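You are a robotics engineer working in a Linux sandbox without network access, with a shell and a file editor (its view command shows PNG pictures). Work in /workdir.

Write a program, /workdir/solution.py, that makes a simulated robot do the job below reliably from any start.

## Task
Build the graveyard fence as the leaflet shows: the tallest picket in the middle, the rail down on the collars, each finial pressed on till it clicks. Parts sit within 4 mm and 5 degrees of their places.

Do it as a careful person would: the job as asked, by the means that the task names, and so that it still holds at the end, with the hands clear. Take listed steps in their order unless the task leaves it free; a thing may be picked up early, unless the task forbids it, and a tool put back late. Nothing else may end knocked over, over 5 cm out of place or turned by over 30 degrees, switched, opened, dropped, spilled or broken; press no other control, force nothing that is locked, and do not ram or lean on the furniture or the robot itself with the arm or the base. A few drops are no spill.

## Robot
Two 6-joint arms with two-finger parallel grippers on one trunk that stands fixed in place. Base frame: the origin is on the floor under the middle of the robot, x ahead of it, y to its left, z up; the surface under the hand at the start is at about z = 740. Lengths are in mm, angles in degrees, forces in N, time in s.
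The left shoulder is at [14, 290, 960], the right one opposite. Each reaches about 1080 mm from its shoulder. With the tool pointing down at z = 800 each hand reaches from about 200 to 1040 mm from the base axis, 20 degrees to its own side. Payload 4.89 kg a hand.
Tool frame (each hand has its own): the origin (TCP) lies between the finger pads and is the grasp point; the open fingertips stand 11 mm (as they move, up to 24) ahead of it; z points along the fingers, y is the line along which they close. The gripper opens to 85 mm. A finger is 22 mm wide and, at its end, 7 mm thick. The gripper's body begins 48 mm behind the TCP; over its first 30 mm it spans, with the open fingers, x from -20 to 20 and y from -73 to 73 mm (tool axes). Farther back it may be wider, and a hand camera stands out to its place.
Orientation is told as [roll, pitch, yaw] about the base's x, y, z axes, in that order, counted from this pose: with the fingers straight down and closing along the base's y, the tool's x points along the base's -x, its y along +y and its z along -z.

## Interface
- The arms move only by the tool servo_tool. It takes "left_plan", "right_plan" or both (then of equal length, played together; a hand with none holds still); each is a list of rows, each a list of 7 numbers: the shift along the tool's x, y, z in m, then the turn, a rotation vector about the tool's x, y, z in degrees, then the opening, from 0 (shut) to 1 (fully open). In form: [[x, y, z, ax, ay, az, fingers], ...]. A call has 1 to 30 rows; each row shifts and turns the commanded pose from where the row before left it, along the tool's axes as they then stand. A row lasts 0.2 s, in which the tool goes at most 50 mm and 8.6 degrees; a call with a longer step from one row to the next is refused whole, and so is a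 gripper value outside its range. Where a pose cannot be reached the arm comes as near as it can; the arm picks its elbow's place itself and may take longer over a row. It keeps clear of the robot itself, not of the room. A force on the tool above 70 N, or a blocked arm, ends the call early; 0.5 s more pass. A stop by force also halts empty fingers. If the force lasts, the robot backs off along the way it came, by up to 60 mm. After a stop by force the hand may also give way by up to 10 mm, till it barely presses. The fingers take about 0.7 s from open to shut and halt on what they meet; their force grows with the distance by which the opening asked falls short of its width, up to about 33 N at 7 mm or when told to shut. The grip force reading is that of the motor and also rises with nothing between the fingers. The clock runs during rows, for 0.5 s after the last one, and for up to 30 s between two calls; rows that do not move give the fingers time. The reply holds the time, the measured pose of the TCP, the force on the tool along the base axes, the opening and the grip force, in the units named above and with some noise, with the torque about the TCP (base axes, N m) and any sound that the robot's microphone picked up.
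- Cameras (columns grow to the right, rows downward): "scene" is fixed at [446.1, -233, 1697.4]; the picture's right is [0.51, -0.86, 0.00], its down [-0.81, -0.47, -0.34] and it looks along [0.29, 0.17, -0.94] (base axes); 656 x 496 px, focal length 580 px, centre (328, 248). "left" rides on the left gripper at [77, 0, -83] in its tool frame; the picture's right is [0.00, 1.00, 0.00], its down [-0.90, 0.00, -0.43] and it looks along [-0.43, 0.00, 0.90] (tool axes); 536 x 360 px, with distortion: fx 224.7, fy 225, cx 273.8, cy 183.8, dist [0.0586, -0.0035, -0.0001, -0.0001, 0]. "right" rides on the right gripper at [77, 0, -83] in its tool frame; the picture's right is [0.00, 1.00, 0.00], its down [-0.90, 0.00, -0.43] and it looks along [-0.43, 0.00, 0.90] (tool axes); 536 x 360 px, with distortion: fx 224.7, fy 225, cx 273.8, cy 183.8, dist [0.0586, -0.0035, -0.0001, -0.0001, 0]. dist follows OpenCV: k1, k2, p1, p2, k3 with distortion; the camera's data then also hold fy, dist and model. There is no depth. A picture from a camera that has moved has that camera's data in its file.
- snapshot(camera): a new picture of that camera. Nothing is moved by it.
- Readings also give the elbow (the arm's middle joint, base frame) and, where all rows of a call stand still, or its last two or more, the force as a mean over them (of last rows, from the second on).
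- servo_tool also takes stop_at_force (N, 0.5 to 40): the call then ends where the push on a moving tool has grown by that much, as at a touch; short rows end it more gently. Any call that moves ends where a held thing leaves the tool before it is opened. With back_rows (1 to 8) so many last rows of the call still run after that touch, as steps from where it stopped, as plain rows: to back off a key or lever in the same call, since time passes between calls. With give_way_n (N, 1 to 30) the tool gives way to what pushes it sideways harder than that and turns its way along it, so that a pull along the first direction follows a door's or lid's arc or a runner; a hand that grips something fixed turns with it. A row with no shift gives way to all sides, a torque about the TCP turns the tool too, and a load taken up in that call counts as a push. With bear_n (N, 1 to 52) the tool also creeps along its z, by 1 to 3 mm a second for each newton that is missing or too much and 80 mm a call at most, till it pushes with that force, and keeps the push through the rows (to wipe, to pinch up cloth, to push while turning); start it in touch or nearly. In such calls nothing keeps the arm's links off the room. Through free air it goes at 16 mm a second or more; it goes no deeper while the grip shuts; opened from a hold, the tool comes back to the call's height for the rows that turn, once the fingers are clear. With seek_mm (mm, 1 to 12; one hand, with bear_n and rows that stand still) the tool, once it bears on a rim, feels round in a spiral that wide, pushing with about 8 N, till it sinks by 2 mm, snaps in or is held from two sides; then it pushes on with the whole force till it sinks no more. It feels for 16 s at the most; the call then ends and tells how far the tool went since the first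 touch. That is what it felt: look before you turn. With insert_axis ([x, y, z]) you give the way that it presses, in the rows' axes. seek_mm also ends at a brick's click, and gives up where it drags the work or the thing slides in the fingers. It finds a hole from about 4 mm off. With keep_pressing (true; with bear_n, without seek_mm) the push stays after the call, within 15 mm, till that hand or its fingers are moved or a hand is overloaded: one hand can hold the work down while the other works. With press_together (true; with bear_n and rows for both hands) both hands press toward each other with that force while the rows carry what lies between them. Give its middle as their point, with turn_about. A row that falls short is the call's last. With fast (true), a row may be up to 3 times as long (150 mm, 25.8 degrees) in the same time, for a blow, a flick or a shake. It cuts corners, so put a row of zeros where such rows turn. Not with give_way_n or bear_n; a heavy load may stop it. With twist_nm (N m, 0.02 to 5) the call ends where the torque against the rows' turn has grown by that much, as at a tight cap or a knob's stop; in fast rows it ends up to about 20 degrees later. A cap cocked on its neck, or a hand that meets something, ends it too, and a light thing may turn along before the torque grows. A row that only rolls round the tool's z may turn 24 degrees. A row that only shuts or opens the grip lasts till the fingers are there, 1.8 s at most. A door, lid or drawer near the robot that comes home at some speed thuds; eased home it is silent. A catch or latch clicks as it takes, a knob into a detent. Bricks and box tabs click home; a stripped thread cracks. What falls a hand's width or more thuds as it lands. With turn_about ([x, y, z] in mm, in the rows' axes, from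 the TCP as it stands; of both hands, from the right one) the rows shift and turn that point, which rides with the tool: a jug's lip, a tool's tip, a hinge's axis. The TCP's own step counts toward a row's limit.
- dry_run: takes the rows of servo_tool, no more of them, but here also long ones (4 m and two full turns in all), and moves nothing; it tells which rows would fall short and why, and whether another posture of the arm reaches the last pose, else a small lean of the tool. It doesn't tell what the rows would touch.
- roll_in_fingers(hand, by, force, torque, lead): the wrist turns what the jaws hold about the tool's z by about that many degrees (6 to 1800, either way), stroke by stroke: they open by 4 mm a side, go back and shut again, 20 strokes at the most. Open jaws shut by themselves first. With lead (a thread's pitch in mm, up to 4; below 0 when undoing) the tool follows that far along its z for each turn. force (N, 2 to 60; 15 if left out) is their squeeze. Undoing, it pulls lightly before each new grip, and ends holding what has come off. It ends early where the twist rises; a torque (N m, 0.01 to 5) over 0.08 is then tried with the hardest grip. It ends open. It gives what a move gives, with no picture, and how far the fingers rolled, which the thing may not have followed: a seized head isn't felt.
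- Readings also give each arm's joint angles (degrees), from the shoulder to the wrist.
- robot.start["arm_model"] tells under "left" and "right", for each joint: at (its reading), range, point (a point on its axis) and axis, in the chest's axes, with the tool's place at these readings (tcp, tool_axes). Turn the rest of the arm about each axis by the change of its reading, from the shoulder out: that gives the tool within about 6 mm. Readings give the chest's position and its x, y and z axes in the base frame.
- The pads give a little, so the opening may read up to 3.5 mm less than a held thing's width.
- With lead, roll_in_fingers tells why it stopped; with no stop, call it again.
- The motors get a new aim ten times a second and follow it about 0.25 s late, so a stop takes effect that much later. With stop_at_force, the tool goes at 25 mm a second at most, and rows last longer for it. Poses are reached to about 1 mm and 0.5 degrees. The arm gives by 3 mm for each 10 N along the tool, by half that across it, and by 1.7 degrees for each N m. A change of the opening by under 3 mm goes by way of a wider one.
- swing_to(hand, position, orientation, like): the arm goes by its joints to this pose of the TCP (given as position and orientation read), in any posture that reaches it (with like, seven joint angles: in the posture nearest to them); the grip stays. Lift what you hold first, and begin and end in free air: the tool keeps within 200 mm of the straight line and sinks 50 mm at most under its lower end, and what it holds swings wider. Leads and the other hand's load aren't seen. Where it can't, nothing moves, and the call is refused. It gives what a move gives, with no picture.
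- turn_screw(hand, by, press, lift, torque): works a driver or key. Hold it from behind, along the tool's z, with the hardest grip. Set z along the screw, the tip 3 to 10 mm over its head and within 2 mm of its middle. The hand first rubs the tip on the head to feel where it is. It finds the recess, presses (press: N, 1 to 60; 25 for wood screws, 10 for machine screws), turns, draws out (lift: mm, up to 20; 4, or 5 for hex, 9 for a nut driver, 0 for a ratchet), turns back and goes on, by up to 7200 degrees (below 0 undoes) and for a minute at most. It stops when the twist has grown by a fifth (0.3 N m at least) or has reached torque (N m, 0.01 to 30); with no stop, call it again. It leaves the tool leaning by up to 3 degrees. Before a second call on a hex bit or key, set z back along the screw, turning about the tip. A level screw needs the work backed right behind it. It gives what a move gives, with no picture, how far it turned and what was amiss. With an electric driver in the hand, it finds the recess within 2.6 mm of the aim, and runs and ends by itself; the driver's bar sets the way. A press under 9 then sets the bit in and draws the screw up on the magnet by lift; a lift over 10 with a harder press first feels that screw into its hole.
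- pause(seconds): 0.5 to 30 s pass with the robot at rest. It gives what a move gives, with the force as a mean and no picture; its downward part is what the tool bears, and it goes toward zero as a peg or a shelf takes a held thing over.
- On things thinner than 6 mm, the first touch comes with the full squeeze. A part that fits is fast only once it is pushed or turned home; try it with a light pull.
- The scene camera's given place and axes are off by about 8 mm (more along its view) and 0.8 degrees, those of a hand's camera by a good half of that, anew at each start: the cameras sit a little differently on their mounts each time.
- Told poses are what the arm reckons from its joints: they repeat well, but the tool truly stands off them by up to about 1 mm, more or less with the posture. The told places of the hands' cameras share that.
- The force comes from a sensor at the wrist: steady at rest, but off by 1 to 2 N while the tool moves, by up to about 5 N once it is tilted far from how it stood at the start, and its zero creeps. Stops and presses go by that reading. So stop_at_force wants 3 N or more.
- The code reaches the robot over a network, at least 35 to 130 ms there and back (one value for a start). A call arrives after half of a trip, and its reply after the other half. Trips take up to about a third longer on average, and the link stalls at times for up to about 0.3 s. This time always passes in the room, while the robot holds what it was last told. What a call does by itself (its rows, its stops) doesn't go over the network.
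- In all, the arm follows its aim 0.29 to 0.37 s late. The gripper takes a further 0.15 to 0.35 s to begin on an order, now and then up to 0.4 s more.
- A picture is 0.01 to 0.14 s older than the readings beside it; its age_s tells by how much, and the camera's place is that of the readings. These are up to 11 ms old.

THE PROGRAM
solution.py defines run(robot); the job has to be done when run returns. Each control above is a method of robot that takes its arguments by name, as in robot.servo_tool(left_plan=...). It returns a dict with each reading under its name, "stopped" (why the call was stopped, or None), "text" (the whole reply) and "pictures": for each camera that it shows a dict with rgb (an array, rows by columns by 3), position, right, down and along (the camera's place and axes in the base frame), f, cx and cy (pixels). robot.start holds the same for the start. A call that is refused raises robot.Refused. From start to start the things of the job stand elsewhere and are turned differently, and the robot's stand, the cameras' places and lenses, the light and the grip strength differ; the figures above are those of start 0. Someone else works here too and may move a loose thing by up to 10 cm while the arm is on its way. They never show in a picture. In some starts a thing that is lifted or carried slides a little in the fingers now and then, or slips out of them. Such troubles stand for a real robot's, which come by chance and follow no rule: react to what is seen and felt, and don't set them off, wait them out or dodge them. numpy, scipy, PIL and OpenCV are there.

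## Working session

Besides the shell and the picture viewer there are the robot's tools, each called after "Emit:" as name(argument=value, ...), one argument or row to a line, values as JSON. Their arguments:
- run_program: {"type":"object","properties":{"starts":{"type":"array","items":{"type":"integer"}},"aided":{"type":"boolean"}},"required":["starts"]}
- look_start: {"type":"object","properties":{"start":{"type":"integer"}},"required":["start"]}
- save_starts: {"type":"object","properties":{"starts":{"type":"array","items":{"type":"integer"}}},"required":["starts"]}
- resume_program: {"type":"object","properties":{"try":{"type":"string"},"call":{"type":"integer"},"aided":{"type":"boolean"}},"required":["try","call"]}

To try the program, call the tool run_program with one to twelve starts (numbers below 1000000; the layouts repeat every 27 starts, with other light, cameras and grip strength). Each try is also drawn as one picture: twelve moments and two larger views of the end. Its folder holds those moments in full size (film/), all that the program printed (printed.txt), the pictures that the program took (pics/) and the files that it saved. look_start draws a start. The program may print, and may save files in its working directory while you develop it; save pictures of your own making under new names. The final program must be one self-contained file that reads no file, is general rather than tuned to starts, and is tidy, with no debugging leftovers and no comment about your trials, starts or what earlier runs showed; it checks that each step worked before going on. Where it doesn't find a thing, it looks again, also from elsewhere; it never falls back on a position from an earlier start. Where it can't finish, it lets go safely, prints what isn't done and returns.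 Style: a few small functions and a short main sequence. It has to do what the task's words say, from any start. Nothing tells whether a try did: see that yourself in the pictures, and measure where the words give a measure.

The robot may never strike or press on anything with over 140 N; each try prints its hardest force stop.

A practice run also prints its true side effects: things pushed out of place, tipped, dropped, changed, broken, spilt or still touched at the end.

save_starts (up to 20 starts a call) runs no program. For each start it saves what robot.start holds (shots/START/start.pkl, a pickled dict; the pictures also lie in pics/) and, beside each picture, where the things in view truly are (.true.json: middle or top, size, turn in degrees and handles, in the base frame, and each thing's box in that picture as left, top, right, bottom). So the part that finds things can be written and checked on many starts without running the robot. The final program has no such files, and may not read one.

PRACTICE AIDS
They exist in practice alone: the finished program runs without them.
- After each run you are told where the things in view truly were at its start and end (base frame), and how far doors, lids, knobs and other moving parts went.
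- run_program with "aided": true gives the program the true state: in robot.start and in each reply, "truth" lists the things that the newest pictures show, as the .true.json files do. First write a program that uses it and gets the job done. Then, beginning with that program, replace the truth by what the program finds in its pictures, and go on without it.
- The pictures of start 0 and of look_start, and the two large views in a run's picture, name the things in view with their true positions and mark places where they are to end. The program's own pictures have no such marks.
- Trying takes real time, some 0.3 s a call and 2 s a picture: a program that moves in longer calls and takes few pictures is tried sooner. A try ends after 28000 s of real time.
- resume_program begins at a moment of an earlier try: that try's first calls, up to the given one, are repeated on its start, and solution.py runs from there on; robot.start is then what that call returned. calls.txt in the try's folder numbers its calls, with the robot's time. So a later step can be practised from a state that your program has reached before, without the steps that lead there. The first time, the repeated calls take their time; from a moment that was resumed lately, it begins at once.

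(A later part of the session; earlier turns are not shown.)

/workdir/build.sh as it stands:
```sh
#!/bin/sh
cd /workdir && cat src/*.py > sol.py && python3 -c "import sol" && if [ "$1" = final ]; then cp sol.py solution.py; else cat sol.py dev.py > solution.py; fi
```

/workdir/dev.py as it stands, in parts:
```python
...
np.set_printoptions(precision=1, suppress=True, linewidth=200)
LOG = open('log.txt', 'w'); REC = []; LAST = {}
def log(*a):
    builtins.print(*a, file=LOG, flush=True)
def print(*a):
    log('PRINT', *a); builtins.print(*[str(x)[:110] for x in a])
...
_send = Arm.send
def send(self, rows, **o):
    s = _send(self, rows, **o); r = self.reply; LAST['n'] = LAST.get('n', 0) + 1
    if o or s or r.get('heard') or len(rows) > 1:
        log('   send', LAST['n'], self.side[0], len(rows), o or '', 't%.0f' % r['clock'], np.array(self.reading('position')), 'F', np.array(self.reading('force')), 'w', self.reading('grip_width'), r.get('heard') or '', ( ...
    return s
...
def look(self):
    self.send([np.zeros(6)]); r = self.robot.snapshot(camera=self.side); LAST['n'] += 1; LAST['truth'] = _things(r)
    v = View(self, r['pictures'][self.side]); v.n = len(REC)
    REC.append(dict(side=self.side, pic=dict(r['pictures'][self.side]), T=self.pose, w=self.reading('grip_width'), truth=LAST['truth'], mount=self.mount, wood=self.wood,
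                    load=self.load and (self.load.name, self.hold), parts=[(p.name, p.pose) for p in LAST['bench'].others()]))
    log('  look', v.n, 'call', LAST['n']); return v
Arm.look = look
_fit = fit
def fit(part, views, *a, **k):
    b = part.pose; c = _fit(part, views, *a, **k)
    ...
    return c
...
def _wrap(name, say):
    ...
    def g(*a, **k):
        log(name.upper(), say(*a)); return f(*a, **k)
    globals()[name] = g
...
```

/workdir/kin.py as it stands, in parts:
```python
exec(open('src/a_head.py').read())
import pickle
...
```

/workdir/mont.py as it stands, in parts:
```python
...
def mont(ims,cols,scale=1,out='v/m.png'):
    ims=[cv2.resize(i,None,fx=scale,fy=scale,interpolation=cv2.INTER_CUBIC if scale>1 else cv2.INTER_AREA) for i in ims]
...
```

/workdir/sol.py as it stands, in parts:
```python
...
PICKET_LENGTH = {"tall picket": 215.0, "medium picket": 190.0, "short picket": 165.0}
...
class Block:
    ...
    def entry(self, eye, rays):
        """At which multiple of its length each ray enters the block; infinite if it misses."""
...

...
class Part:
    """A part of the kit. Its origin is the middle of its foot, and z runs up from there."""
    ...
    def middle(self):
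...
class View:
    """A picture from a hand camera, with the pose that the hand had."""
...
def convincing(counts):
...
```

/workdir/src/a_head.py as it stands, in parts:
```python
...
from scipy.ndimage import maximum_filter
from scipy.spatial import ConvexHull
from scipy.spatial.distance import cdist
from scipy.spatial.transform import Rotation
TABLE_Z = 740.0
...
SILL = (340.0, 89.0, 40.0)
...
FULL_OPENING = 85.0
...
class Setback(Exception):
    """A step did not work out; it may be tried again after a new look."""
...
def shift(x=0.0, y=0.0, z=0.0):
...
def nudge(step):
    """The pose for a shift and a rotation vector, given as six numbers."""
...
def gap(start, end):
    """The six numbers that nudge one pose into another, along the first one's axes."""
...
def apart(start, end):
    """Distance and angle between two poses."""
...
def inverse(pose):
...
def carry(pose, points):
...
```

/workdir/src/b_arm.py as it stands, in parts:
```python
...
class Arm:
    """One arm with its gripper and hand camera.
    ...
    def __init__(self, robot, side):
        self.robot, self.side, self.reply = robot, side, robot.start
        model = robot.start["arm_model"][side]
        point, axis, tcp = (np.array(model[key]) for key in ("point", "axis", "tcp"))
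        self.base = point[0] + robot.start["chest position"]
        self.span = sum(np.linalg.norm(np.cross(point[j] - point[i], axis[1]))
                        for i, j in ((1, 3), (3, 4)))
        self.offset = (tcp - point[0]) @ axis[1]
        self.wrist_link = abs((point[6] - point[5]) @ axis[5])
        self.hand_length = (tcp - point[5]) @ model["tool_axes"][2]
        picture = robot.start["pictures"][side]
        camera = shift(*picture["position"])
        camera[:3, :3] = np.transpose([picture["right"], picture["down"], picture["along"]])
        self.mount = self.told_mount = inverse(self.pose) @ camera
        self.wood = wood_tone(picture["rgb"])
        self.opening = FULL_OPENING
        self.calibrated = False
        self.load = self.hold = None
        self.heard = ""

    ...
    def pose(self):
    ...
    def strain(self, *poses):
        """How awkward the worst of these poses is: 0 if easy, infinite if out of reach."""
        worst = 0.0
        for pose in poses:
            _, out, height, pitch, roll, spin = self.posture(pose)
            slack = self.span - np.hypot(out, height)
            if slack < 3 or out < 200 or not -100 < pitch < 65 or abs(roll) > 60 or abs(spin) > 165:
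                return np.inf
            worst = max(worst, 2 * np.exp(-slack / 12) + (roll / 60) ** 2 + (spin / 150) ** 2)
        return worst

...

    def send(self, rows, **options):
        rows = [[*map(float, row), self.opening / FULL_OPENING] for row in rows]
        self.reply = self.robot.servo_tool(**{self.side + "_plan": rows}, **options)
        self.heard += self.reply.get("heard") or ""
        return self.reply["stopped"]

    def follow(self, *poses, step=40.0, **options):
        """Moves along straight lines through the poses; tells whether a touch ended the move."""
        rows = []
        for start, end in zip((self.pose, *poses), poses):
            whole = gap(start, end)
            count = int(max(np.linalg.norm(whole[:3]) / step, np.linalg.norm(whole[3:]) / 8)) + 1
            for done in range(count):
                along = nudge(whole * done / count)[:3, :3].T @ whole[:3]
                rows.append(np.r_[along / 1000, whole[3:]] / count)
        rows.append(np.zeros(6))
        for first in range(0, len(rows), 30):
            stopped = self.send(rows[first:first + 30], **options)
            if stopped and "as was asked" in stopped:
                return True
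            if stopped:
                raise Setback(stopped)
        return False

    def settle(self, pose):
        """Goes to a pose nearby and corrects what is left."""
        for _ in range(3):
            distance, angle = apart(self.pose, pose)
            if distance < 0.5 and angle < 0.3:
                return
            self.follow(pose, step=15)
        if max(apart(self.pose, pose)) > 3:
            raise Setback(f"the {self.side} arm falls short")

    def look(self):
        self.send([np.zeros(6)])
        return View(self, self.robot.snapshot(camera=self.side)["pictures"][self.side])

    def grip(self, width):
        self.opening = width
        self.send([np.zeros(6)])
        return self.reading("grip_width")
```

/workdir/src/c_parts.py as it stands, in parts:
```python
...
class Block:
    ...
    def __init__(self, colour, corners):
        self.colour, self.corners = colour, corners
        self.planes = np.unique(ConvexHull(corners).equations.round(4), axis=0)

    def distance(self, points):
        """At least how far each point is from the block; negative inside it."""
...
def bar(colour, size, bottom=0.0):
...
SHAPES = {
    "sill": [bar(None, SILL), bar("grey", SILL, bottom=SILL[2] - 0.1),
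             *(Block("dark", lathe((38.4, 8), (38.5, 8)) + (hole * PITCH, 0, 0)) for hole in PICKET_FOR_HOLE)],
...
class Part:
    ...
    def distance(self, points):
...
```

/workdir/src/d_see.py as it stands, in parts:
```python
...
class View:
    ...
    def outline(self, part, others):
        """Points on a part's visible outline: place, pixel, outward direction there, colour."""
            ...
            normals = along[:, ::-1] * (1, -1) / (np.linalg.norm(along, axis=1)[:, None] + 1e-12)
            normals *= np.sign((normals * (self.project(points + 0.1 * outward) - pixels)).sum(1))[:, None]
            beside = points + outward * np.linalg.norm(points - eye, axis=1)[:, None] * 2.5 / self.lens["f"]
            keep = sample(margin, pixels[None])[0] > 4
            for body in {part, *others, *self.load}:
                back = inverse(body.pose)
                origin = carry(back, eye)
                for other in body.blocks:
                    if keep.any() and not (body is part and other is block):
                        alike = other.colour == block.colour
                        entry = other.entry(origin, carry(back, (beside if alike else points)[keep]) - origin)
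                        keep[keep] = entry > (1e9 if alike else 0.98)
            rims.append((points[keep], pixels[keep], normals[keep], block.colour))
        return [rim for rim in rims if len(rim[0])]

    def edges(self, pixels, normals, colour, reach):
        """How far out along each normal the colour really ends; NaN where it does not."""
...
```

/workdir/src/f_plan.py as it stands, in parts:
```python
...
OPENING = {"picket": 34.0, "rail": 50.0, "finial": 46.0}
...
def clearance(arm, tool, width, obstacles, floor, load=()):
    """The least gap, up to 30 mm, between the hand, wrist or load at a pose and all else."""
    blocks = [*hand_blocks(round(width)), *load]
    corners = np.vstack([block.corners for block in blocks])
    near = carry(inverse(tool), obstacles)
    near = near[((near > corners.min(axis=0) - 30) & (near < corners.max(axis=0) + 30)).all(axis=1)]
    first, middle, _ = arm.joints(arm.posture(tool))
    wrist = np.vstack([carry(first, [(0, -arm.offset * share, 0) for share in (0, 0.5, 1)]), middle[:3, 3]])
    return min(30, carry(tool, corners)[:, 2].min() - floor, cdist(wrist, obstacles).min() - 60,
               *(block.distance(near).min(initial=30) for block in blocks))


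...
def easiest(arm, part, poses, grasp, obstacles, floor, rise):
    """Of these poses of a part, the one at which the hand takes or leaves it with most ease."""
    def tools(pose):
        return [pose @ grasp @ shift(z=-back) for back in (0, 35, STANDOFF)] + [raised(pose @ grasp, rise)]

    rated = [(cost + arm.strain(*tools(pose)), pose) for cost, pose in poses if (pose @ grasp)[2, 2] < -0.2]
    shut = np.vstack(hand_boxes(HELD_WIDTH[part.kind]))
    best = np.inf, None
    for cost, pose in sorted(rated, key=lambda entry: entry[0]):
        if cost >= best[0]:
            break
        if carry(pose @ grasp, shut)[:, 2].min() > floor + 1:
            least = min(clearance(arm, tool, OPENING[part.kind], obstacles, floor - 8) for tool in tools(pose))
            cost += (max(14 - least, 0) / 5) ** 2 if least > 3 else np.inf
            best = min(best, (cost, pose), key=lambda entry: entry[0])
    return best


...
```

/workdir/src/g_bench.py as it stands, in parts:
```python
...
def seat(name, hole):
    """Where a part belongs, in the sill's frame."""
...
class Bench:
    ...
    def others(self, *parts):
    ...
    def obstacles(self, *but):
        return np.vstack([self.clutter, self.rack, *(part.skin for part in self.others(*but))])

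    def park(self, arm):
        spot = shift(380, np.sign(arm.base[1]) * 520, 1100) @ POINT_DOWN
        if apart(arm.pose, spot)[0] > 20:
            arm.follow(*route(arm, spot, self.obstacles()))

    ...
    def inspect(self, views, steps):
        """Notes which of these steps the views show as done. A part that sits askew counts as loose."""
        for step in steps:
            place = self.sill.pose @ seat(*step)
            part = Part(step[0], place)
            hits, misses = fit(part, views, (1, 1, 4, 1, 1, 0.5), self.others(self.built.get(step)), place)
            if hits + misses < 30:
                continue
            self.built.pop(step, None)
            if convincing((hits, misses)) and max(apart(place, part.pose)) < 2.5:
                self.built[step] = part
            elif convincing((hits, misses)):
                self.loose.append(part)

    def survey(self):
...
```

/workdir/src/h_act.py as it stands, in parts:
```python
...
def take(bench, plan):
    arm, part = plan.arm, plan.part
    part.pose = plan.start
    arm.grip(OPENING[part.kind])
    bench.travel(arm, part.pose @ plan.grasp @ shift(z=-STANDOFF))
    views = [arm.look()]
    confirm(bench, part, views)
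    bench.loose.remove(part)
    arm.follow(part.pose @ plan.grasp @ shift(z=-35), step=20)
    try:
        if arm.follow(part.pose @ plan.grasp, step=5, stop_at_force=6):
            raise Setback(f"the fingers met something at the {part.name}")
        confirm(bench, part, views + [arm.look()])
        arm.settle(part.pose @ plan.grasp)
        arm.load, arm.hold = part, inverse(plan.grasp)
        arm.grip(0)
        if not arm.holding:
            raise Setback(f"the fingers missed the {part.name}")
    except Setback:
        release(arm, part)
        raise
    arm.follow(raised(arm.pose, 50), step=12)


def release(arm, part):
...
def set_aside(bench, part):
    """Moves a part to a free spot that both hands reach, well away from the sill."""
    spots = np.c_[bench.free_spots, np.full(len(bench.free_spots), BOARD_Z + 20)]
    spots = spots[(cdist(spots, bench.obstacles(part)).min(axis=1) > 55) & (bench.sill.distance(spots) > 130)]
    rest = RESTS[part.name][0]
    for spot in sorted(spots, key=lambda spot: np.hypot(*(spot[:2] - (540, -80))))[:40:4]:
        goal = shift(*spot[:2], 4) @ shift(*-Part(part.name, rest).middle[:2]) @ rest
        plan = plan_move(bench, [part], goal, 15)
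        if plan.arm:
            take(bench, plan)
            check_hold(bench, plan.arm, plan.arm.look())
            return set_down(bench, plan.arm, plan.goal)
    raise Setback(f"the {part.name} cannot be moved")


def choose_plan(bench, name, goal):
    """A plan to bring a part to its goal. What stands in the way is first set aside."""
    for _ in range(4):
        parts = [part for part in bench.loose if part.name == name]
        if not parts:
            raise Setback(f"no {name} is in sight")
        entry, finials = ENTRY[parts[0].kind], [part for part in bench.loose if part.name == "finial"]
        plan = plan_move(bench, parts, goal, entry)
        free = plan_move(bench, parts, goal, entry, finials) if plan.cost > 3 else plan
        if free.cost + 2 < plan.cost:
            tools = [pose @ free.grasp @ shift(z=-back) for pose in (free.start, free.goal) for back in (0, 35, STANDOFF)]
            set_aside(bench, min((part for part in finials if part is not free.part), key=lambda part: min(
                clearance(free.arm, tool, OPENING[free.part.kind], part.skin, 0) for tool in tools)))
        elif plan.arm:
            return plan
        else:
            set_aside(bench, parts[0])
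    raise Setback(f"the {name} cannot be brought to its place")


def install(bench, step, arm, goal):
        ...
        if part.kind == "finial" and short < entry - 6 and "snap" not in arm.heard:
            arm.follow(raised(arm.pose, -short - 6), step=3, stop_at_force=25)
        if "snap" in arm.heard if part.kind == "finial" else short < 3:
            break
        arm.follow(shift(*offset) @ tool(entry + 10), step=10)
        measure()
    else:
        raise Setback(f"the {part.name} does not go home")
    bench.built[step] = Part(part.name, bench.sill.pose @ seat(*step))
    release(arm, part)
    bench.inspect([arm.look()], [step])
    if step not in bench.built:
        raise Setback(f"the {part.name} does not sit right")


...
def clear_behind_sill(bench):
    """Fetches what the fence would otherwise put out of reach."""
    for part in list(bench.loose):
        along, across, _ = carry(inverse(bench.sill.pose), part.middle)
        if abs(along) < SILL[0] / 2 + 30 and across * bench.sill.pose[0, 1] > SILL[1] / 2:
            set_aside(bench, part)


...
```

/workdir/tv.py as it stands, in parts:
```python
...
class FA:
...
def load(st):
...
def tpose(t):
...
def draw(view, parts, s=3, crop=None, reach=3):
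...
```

View /workdir/runs/008_start9/film.png

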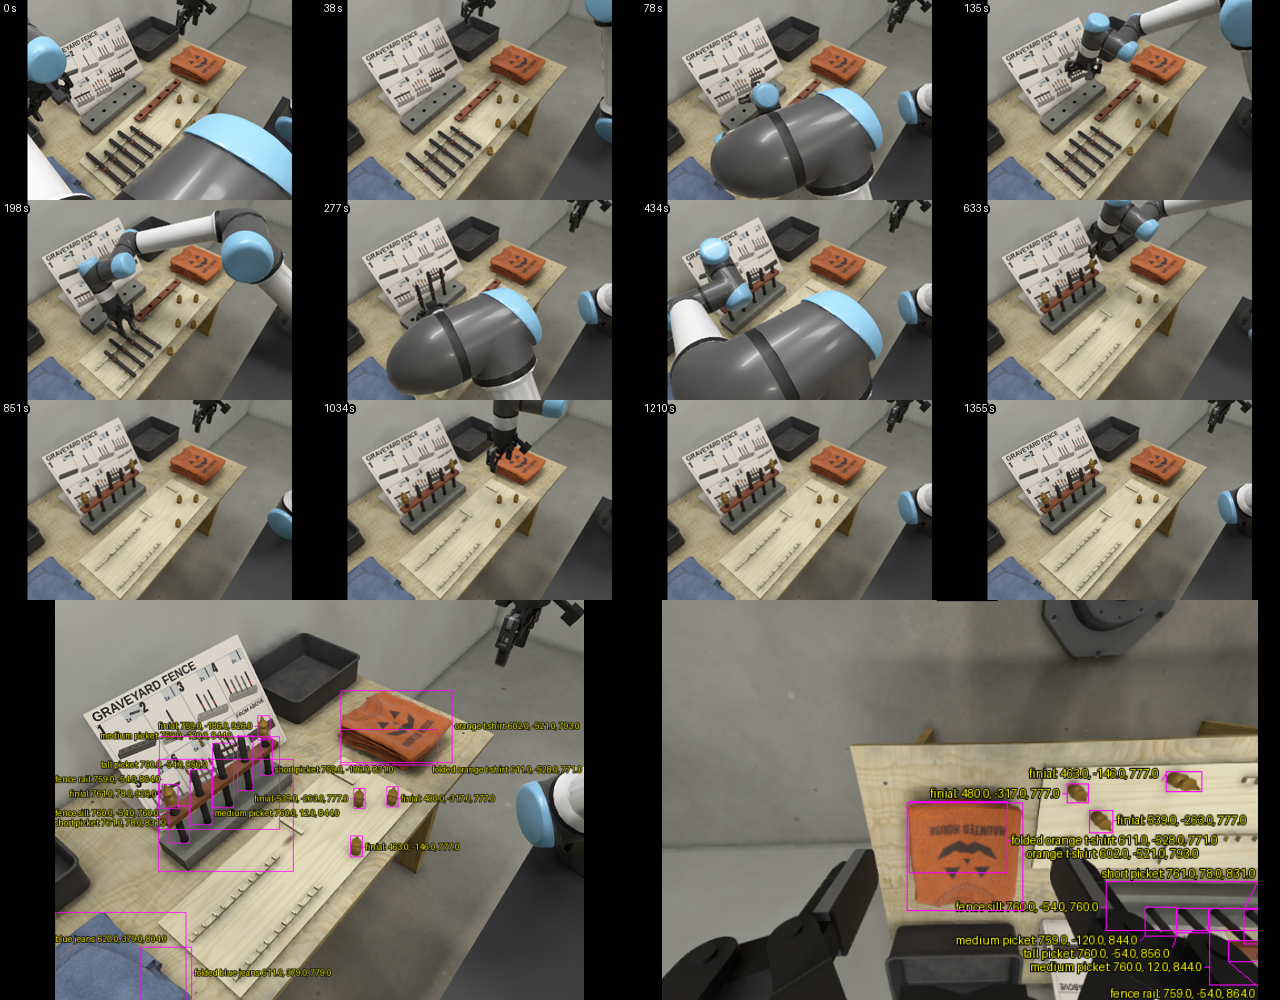

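```bash
cd /workdir && python3 - <<'E'
p='src/b_arm.py'; s=open(p).read()
s=s.replace('if slack < 3 or out < 200 or not','if not 3 < slack < 560 or out < 80 or not')
i=s.index('    def send(self'); j=s.index('    def grip(self')
s=s[:i]+'''    def send(self, rows, **options):
        rows = [[*map(float, row), self.opening / FULL_OPENING] for row in rows]
        self.reply = self.robot.servo_tool(**{self.side + "_plan": rows}, **options)
        self.heard += self.reply.get("heard") or ""
        return self.reply["stopped"]

    def follow(self, *poses, step=40.0, **options):
        """Moves along straight lines through the poses; tells whether a touch ended the move.

        Rows count from the arm's aim, which the measured pose only scatters around."""
        rows, stopped = [], None
        for start, end in zip((self.aim, *poses), poses):
            whole = gap(start, end)
            count = int(max(np.linalg.norm(whole[:3]) / step, np.linalg.norm(whole[3:]) / 8)) + 1
            for done in range(count):
                along = nudge(whole * done / count)[:3, :3].T @ whole[:3]
                rows.append(np.r_[along / 1000, whole[3:]] / count)
        rows.append(np.zeros(6))
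        while rows and not stopped:
            stopped, rows = self.send(rows[:30], **options), rows[30:]
        miss = max(apart(poses[-1], self.pose))
        self.aim = self.pose if stopped or miss > 2 else poses[-1] @ nudge(0.4 * gap(poses[-1], self.pose))
        if stopped and "as was asked" not in stopped:
            raise Setback(stopped)
        return bool(stopped)

    def settle(self, pose):
        """Goes to a pose nearby and makes sure of having reached it."""
        for _ in range(3):
            if max(apart(self.pose, pose)) < 0.8:
                return
            self.follow(pose, step=15)
        if max(apart(self.pose, pose)) > 3:
            raise Setback(f"the {self.side} arm falls short")

    def look(self):
        return View(self, self.robot.snapshot(camera=self.side)["pictures"][self.side])

    def grip(self, width):
        if width != self.opening:
            self.opening = width
            self.send([np.zeros(6)])


'''
s=s.replace('''        self.opening = FULL_OPENING
''','''        self.aim, self.opening = self.pose, FULL_OPENING
''')
open(p,'w').write(s)

p='src/f_plan.py'; s=open(p).read()
s=s.replace('''        if carry(pose @ grasp, shut)[:, 2].min() > floor + 1:
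            least = min(clearance(arm, tool, OPENING[part.kind], obstacles, floor - 8) for tool in tools(pose))
            cost += (max(14 - least, 0) / 5) ** 2 if least > 3 else np.inf
            best = min(best, (cost, pose), key=lambda entry: entry[0])
    return best
''','''        least = 30 if carry(pose @ grasp, shut)[:, 2].min() > floor + 1 else 0
        for tool in tools(pose):
            if least > 3:
                least = min(least, clearance(arm, tool, OPENING[part.kind], obstacles, floor - 12))
        cost += (max(14 - least, 0) / 5) ** 2 if least > 3 else np.inf
        best = min(best, (cost, pose), key=lambda entry: entry[0])
    return best
''')
s=s.replace('''    near = carry(inverse(tool), obstacles)
    near = near[((near > corners.min(axis=0) - 30) & (near < corners.max(axis=0) + 30)).all(axis=1)]
''','''    placed = carry(tool, corners)
    near = obstacles.query_ball_point(carry(tool, (0, 0, -70)), 330 if load else 230)
    near = carry(inverse(tool), obstacles.data[near])
    near = near[((near > corners.min(axis=0) - 30) & (near < corners.max(axis=0) + 30)).all(axis=1)]
''').replace('carry(tool, corners)[:, 2].min() - floor, cdist(wrist, obstacles).min() - 60','placed[:, 2].min() - floor, obstacles.query(wrist, distance_upper_bound=95)[0].min() - 60')
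open(p,'w').write(s)
p='src/a_head.py'; s=open(p).read()
s=s.replace('from scipy.spatial import ConvexHull\nfrom scipy.spatial.distance import cdist','from scipy.spatial import ConvexHull, KDTree')
open(p,'w').write(s)
p='src/g_bench.py'; s=open(p).read()
s=s.replace('return np.vstack([self.clutter, self.rack, *(part.skin for part in self.others(*but))])','return KDTree(np.vstack([self.clutter, self.rack, *(part.skin for part in self.others(*but))]))')
s=s.replace('''            hits, misses = fit(part, views, (1, 1, 4, 1, 1, 0.5), self.others(self.built.get(step)), place)
            if hits + misses < 30:
                continue
            self.built.pop(step, None)
            if convincing((hits, misses)) and max(apart(place, part.pose)) < 2.5:
                self.built[step] = part
            elif convincing((hits, misses)):
                self.loose.append(part)
''','''            counts = fit(part, views, (1, 1, 4, 1, 1, 0.5), self.others(self.built.get(step)), place, reaches=(6, 3, 2))
            if sum(counts) < 40:
                continue
            was_built = self.built.pop(step, None)
            if convincing(counts) and (was_built or part.pose[2, 3] < place[2, 3] + 2.5):
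                self.built[step] = Part(part.name, place)
            elif convincing(counts):
                self.loose.append(part)
''').replace("A part that sits askew counts as loose","A part that sits too high counts as loose")
s=s.replace('shift(380, np.sign(arm.base[1]) * 520, 1100)','shift(420, np.sign(arm.base[1]) * 540, 1100)')
open(p,'w').write(s)
p='src/h_act.py'; s=open(p).read()
s=s.replace('(cdist(spots, bench.obstacles(part)).min(axis=1) > 55)','(bench.obstacles(part).query(spots)[0] > 55)').replace('[:40:4]','[:30:6]')
s=s.replace('OPENING[free.part.kind], part.skin, 0)','OPENING[free.part.kind], KDTree(part.skin), 0)')
s=s.replace('''    bench.built[step] = Part(part.name, bench.sill.pose @ seat(*step))
    release(arm, part)
    bench.inspect([arm.look()], [step])
''','''    release(arm, part)
    bench.inspect([arm.look()], [step])
''')
s=s.replace('''    for part in list(bench.loose):
        along''','''    for part in [part for part in bench.loose if part.middle[2] < TABLE_Z + SILL[2]]:
        along''')
open(p,'w').write(s)
p='dev.py'; s=open(p).read()
s=s.replace("    self.send([np.zeros(6)]); r = self.robot","    r = self.robot")
s=s.replace("log(name.upper(), say(*a))","log(name.upper(), say(*a), 'real %.0f cpu %.0f' % (time.time() - T0, time.process_time()))")
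s=s.replace("LOG = open","T0 = time.time(); LOG = open")
s=s.replace("_fit = fit","""_follow = Arm.follow
def follow(self, *poses, **k):
    r = _follow(self, *poses, **k)
    if not r: log('      miss', ' '.join('%.2f' % x for x in gap(poses[-1], self.pose)))
    return r
Arm.follow = follow
_fit = fit""")
open(p,'w').write(s)
E
./build.sh; python3 t7.py 0 1 17 15; cat > t8.py <<'E'
"""replay helpers for rec.pkl"""
from tv import *
def rec(run):
    R=pickle.load(open(f'runs/{run}/rec.pkl','rb')); return R
def view(R,i,mount=None):
    d=R[i]; a=FA(d['side'],d['mount'] if mount is None else mount); a.pose=d['T']; a.w=d['w']; a.wood=d['wood']
    if d['load']: a.load=Part(d['load'][0],np.eye(4)); a.hold=d['load'][1]
    v=View(a,d['pic']); v.parts=[Part(*p) for p in d['parts']]; v.truth=d['truth']; return v
if __name__=='__main__':
    import sys
    R=rec(sys.argv[1]); ims=[]
    for i in map(int,sys.argv[2:]):
        v=view(R,i); ims.append(draw(v,v.parts+v.load,2))
    mont(ims,2 if len(ims)<5 else 3,0.9 if len(ims)<5 else 0.6)
E
python3 t8.py 008_start9 18 44 47 49
```

```text
0 t0 l 0.5 L58 | m-1 r 2.3 L66 | m1 l 0.9 L58 | s-2 r 1.5 L58[free 1.5] | s2 l 0.3 L58 | r0 r 2.8 L4 | f2 r 0.0 L25 | f-2 r 0.3 L25 | f1 r 0.4 L25 | f-1 r 0.2 L25 | f0 r 0.0 L25 8
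1 t0 l 0.6 L58 | m-1 r 0.7 L58 | m1 l 0.7 L58 | s-2 r 0.3 L58 | s2 l 0.0 L50 | r0 l 0.4 L4 | f2 l 0.0 L25 | f-2 r 0.0 L25 | f1 l 0.0 L25 | f-1 l 0.0 L25 | f0 l 5.6 L38[free 5.6] 14
17 t0 l 0.6 L58 | m-1 r 0.8 L58 | m1 l 0.5 L58 | s-2 l 0.3 L50 | s2 l 0.3 L58 | r0 r 0.8 L4 | f2 l 0.0 L25 | f-2 r 0.0 L25 | f1 l 0.0 L25 | f-1 l 0.0 L25 | f NONE 17
15 t0 l 0.7 L58 | m-1 r 4.8 L66[free 4.8] | m1 l 1.1 L58 | s-2 r 3.2 L58[free 2.4] | s2 l 0.3 L58 | r0 r 3.8 L4[free 3.8] | f2 r 0.0 L25 | f-2 r 0.0 L25 | f1 r 0.0 L25 | f-1 r 0.1 L25 | f0 r 0.0 L25 7
```

View /workdir/v/m.png

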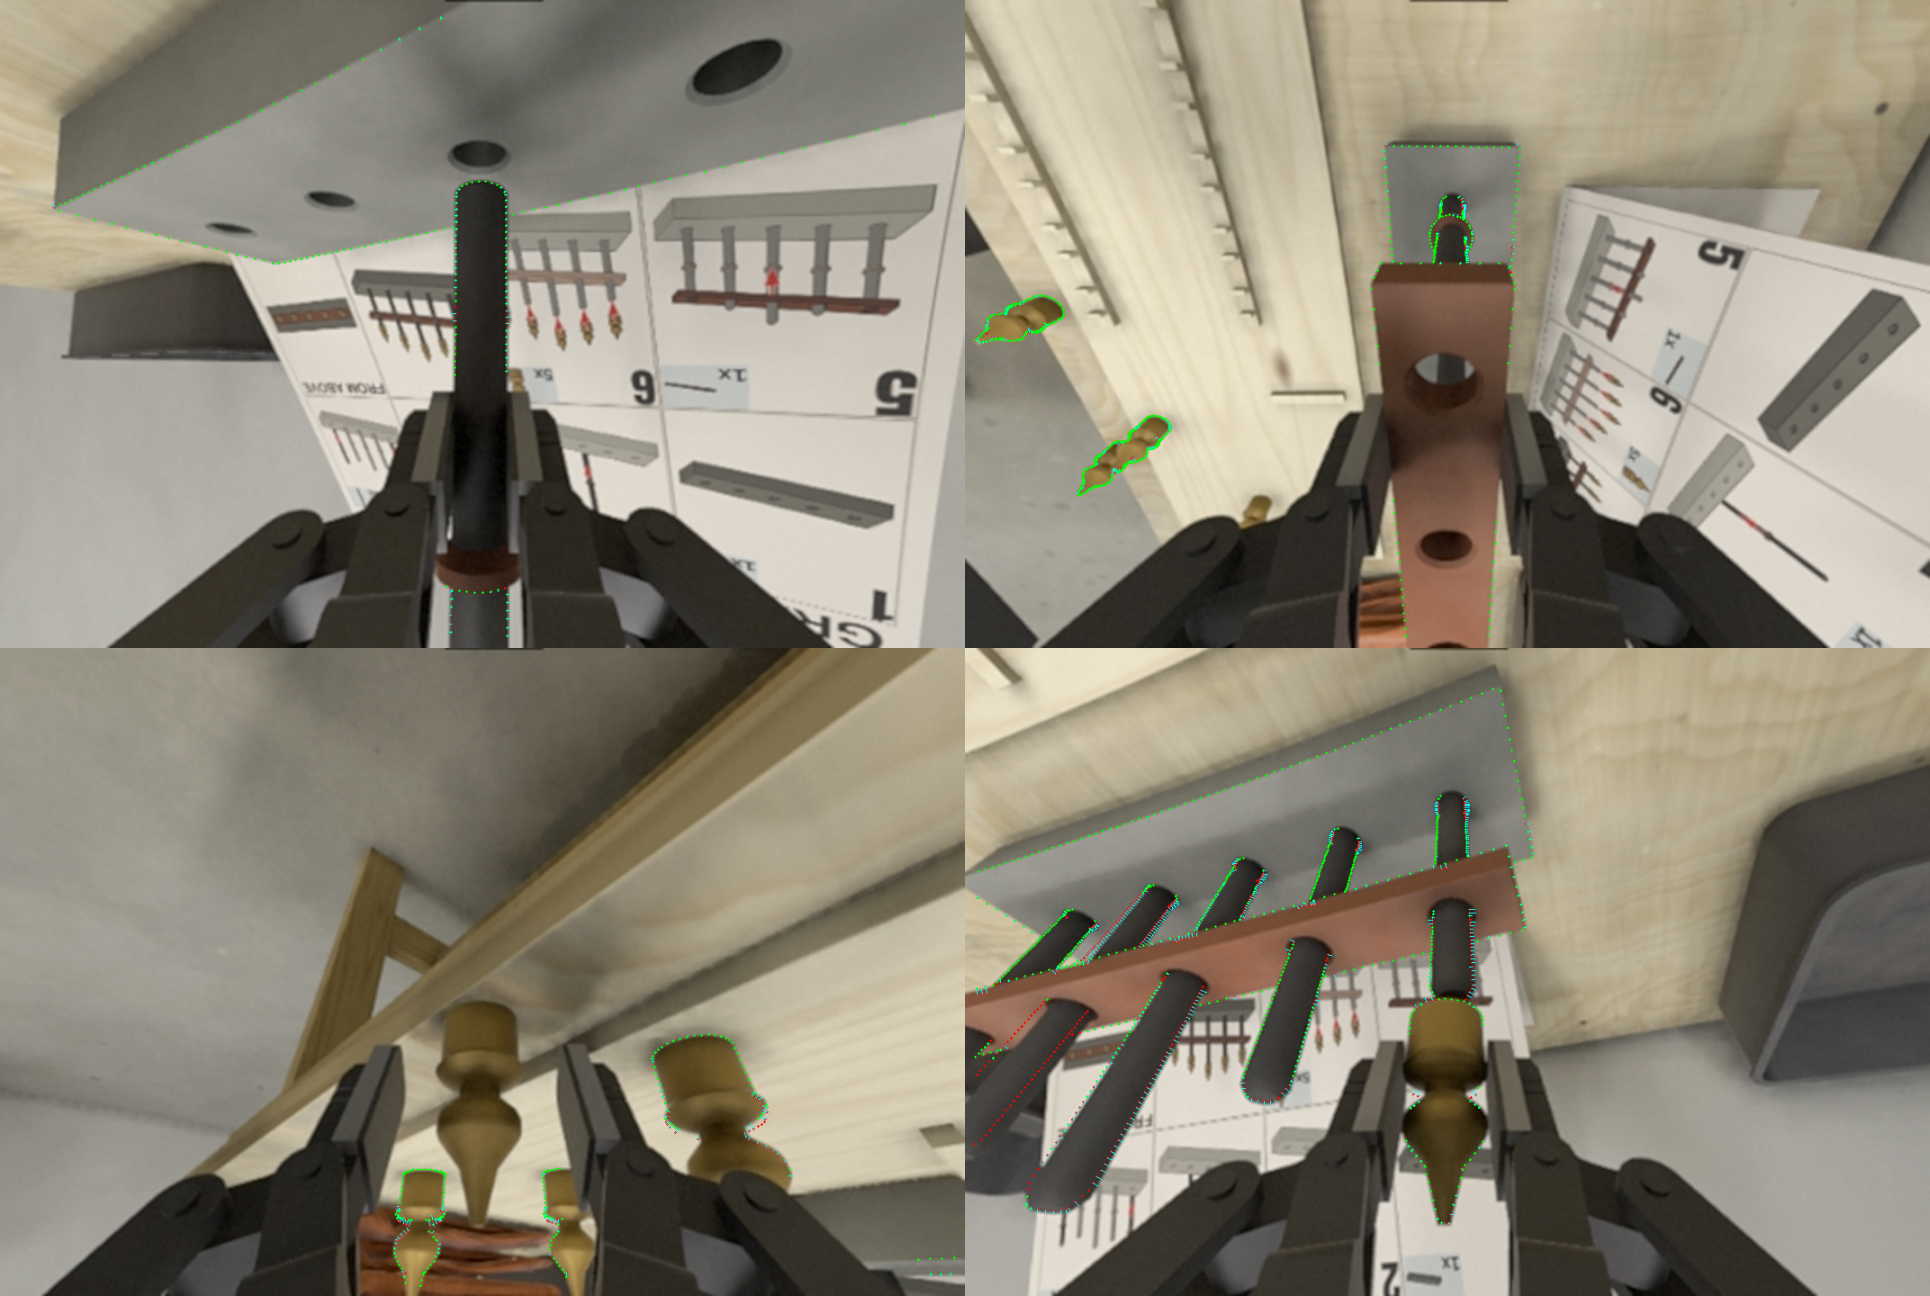

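```bash
cd /workdir && python3 - <<'E'
p='src/c_parts.py'; s=open(p).read()
s=s.replace('''        self.colour, self.corners = colour, corners
''','''        self.colour, self.corners, self.solid = colour, corners, np.ptp(corners, axis=0).min() > 1
''')
s=s.replace('bar(None, SILL), bar','bar(None, (*SILL[:2], SILL[2] - 1.8)), bar')
open(p,'w').write(s)
p='src/d_see.py'; s=open(p).read()
s=s.replace('if keep.any() and not (body is part and other is block):','if other.solid and keep.any() and not (body is part and other is block):')
s=s.replace('else 0.98)','else 0.99)')
open(p,'w').write(s)
p='src/b_arm.py'; s=open(p).read()
s=s.replace('''            worst = max(worst, 2 * np.exp(-slack / 12) + (roll / 60) ** 2 + (spin / 150) ** 2)''','''            across = pose[1, 3] - self.base[1]
            worst = max(worst, 2 * np.exp(-slack / 12) + (roll / 60) ** 2 + (spin / 150) ** 2 + (across / 1200) ** 2)''')
open(p,'w').write(s)
E
./build.sh; cat > t9.py <<'E'
from t8 import *
import sys, collections
R=rec('008_start9')
acc=collections.defaultdict(list)
for i in range(15,71):
    v=view(R,i); eye=(v.tool@v.arm.mount)[:3,3]
    P=v.parts+v.load
    for t in v.truth:
        n,pose=tpose(t)
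        if n and n not in('sill','rail') and all(p.distance(Part(n,pose).middle)>8 for p in P): P.append(Part(n,pose))
    for p in P:
        if p.kind in('sill','rail') or np.linalg.norm(p.middle-eye)>215: continue
        o=[q for q in P if q is not p]; t=0 if p.upright else .7
        c=fit(p,[v],(1,1,.7,t,t,t),o,reaches=(5,3,2))
        if c[0]<2*c[1]+30: continue
        for pts,px,n,col in v.outline(p,o):
            e=v.edges(px,n,col,4)*np.linalg.norm(pts-eye,axis=1)/225/(1+(np.linalg.norm(px-(274,184),axis=1)/225)**2)**.75
            l=carry(inverse(p.pose),pts); h=l[:,2].copy()
            if p.kind=='picket': h=np.where(h>140,h-PICKET_LENGTH[p.name],h); h=np.where((h>8)&(h<95),50,np.where((h>112),120,np.where(h<-14,120,h)))
            for a,r,b in zip(h,np.hypot(l[:,0],l[:,1]),e): acc[p.kind,col,int(round(a/1.5))*1.5].append((r,b))
for k in sorted(acc):
    a=np.array(acc[k])
    if len(a)>12: print(*k,len(a),'r %.1f res %.2f'%(np.median(a[:,0]),np.nanmedian(a[:,1])),end=' | ')
E
python3 t9.py
```

```text
finial brass 0.0 182 r 11.7 res -0.10 | finial brass 1.5 16 r 11.8 res -0.14 | finial brass 6.0 16 r 11.8 res -0.11 | finial brass 12.0 14 r 11.8 res 0.03 | finial brass 18.0 14 r 11.8 res 1.22 | finial brass 19.5 186 r 12.9 res 0.30 | finial brass 21.0 13 r 12.3 res -0.56 | finial brass 22.5 31 r 11.5 res -1.32 | finial brass 31.5 27 r 10.0 res 0.59 | finial brass 34.5 64 r 11.5 res 0.04 | finial brass 37.5 17 r 10.3 res 0.18 | finial brass 39.0 45 r 9.5 res -0.22 | finial brass 40.5 20 r 8.0 res -0.16 | finial brass 42.0 20 r 6.6 res 0.04 | finial brass 43.5 47 r 5.0 res 0.55 | finial brass 46.5 19 r 4.3 res 0.13 | finial brass 48.0 13 r 3.8 res 0.10 | finial brass 49.5 20 r 3.2 res 0.21 | finial brass 51.0 16 r 2.7 res 0.26 | finial brass 54.0 19 r 1.8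 res 0.30 | finial brass 55.5 29 r 1.2 res 0.34 | picket dark -13.5 22 r 7.5 res 0.38 | picket dark -12.0 20 r 7.5 res 0.38 | picket dark -10.5 18 r 7.5 res 0.34 | picket dark -9.0 22 r 7.5 res 0.38 | picket dark -7.5 18 r 7.5 res 0.41 | picket dark -6.0 36 r 7.5 res 0.50 | picket dark -4.5 19 r 6.9 res 1.00 | picket dark -3.0 19 r 6.3 res 0.97 | picket dark -1.5 16 r 5.6 res 0.55 | picket dark 0.0 357 r 6.5 res 0.24 | picket dark 1.5 145 r 7.5 res 0.45 | picket dark 3.0 58 r 7.5 res 0.40 | picket dark 4.5 48 r 7.5 res 0.42 | picket dark 6.0 61 r 7.5 res 0.42 | picket dark 7.5 27 r 7.5 res 0.42 | picket dark 49.5 3912 r 7.5 res 0.40 | picket dark 94.5 13 r 7.5 res 0.32 | picket dark 96.0 61 r 7.5 res 0.36 | picket dark 97.5 47 r 7.5 res 0.35 | picket dark 99.0 51 r 7.5 res 0.34 | picket dark 109.5 36 r 7.5 res 0.39 | picket dark 111.0 43 r 7.5 res 0.31 | picket dark 120.0 1295 r 7.5 res 0.35 | picket red 99.0 279 r 7.6 res -0.70 | picket red 100.5 75 r 8.2 res -0.22 | picket red 102.0 70 r 9.4 res 0.02 | picket red 103.5 71 r 10.5 res 0.27 | picket red 105.0 89 r 11.5 res 0.24 | picket red 106.5 38 r 11.5 res 0.12 | picket red 108.0 612 r 11.5 res 0.12 | 
```

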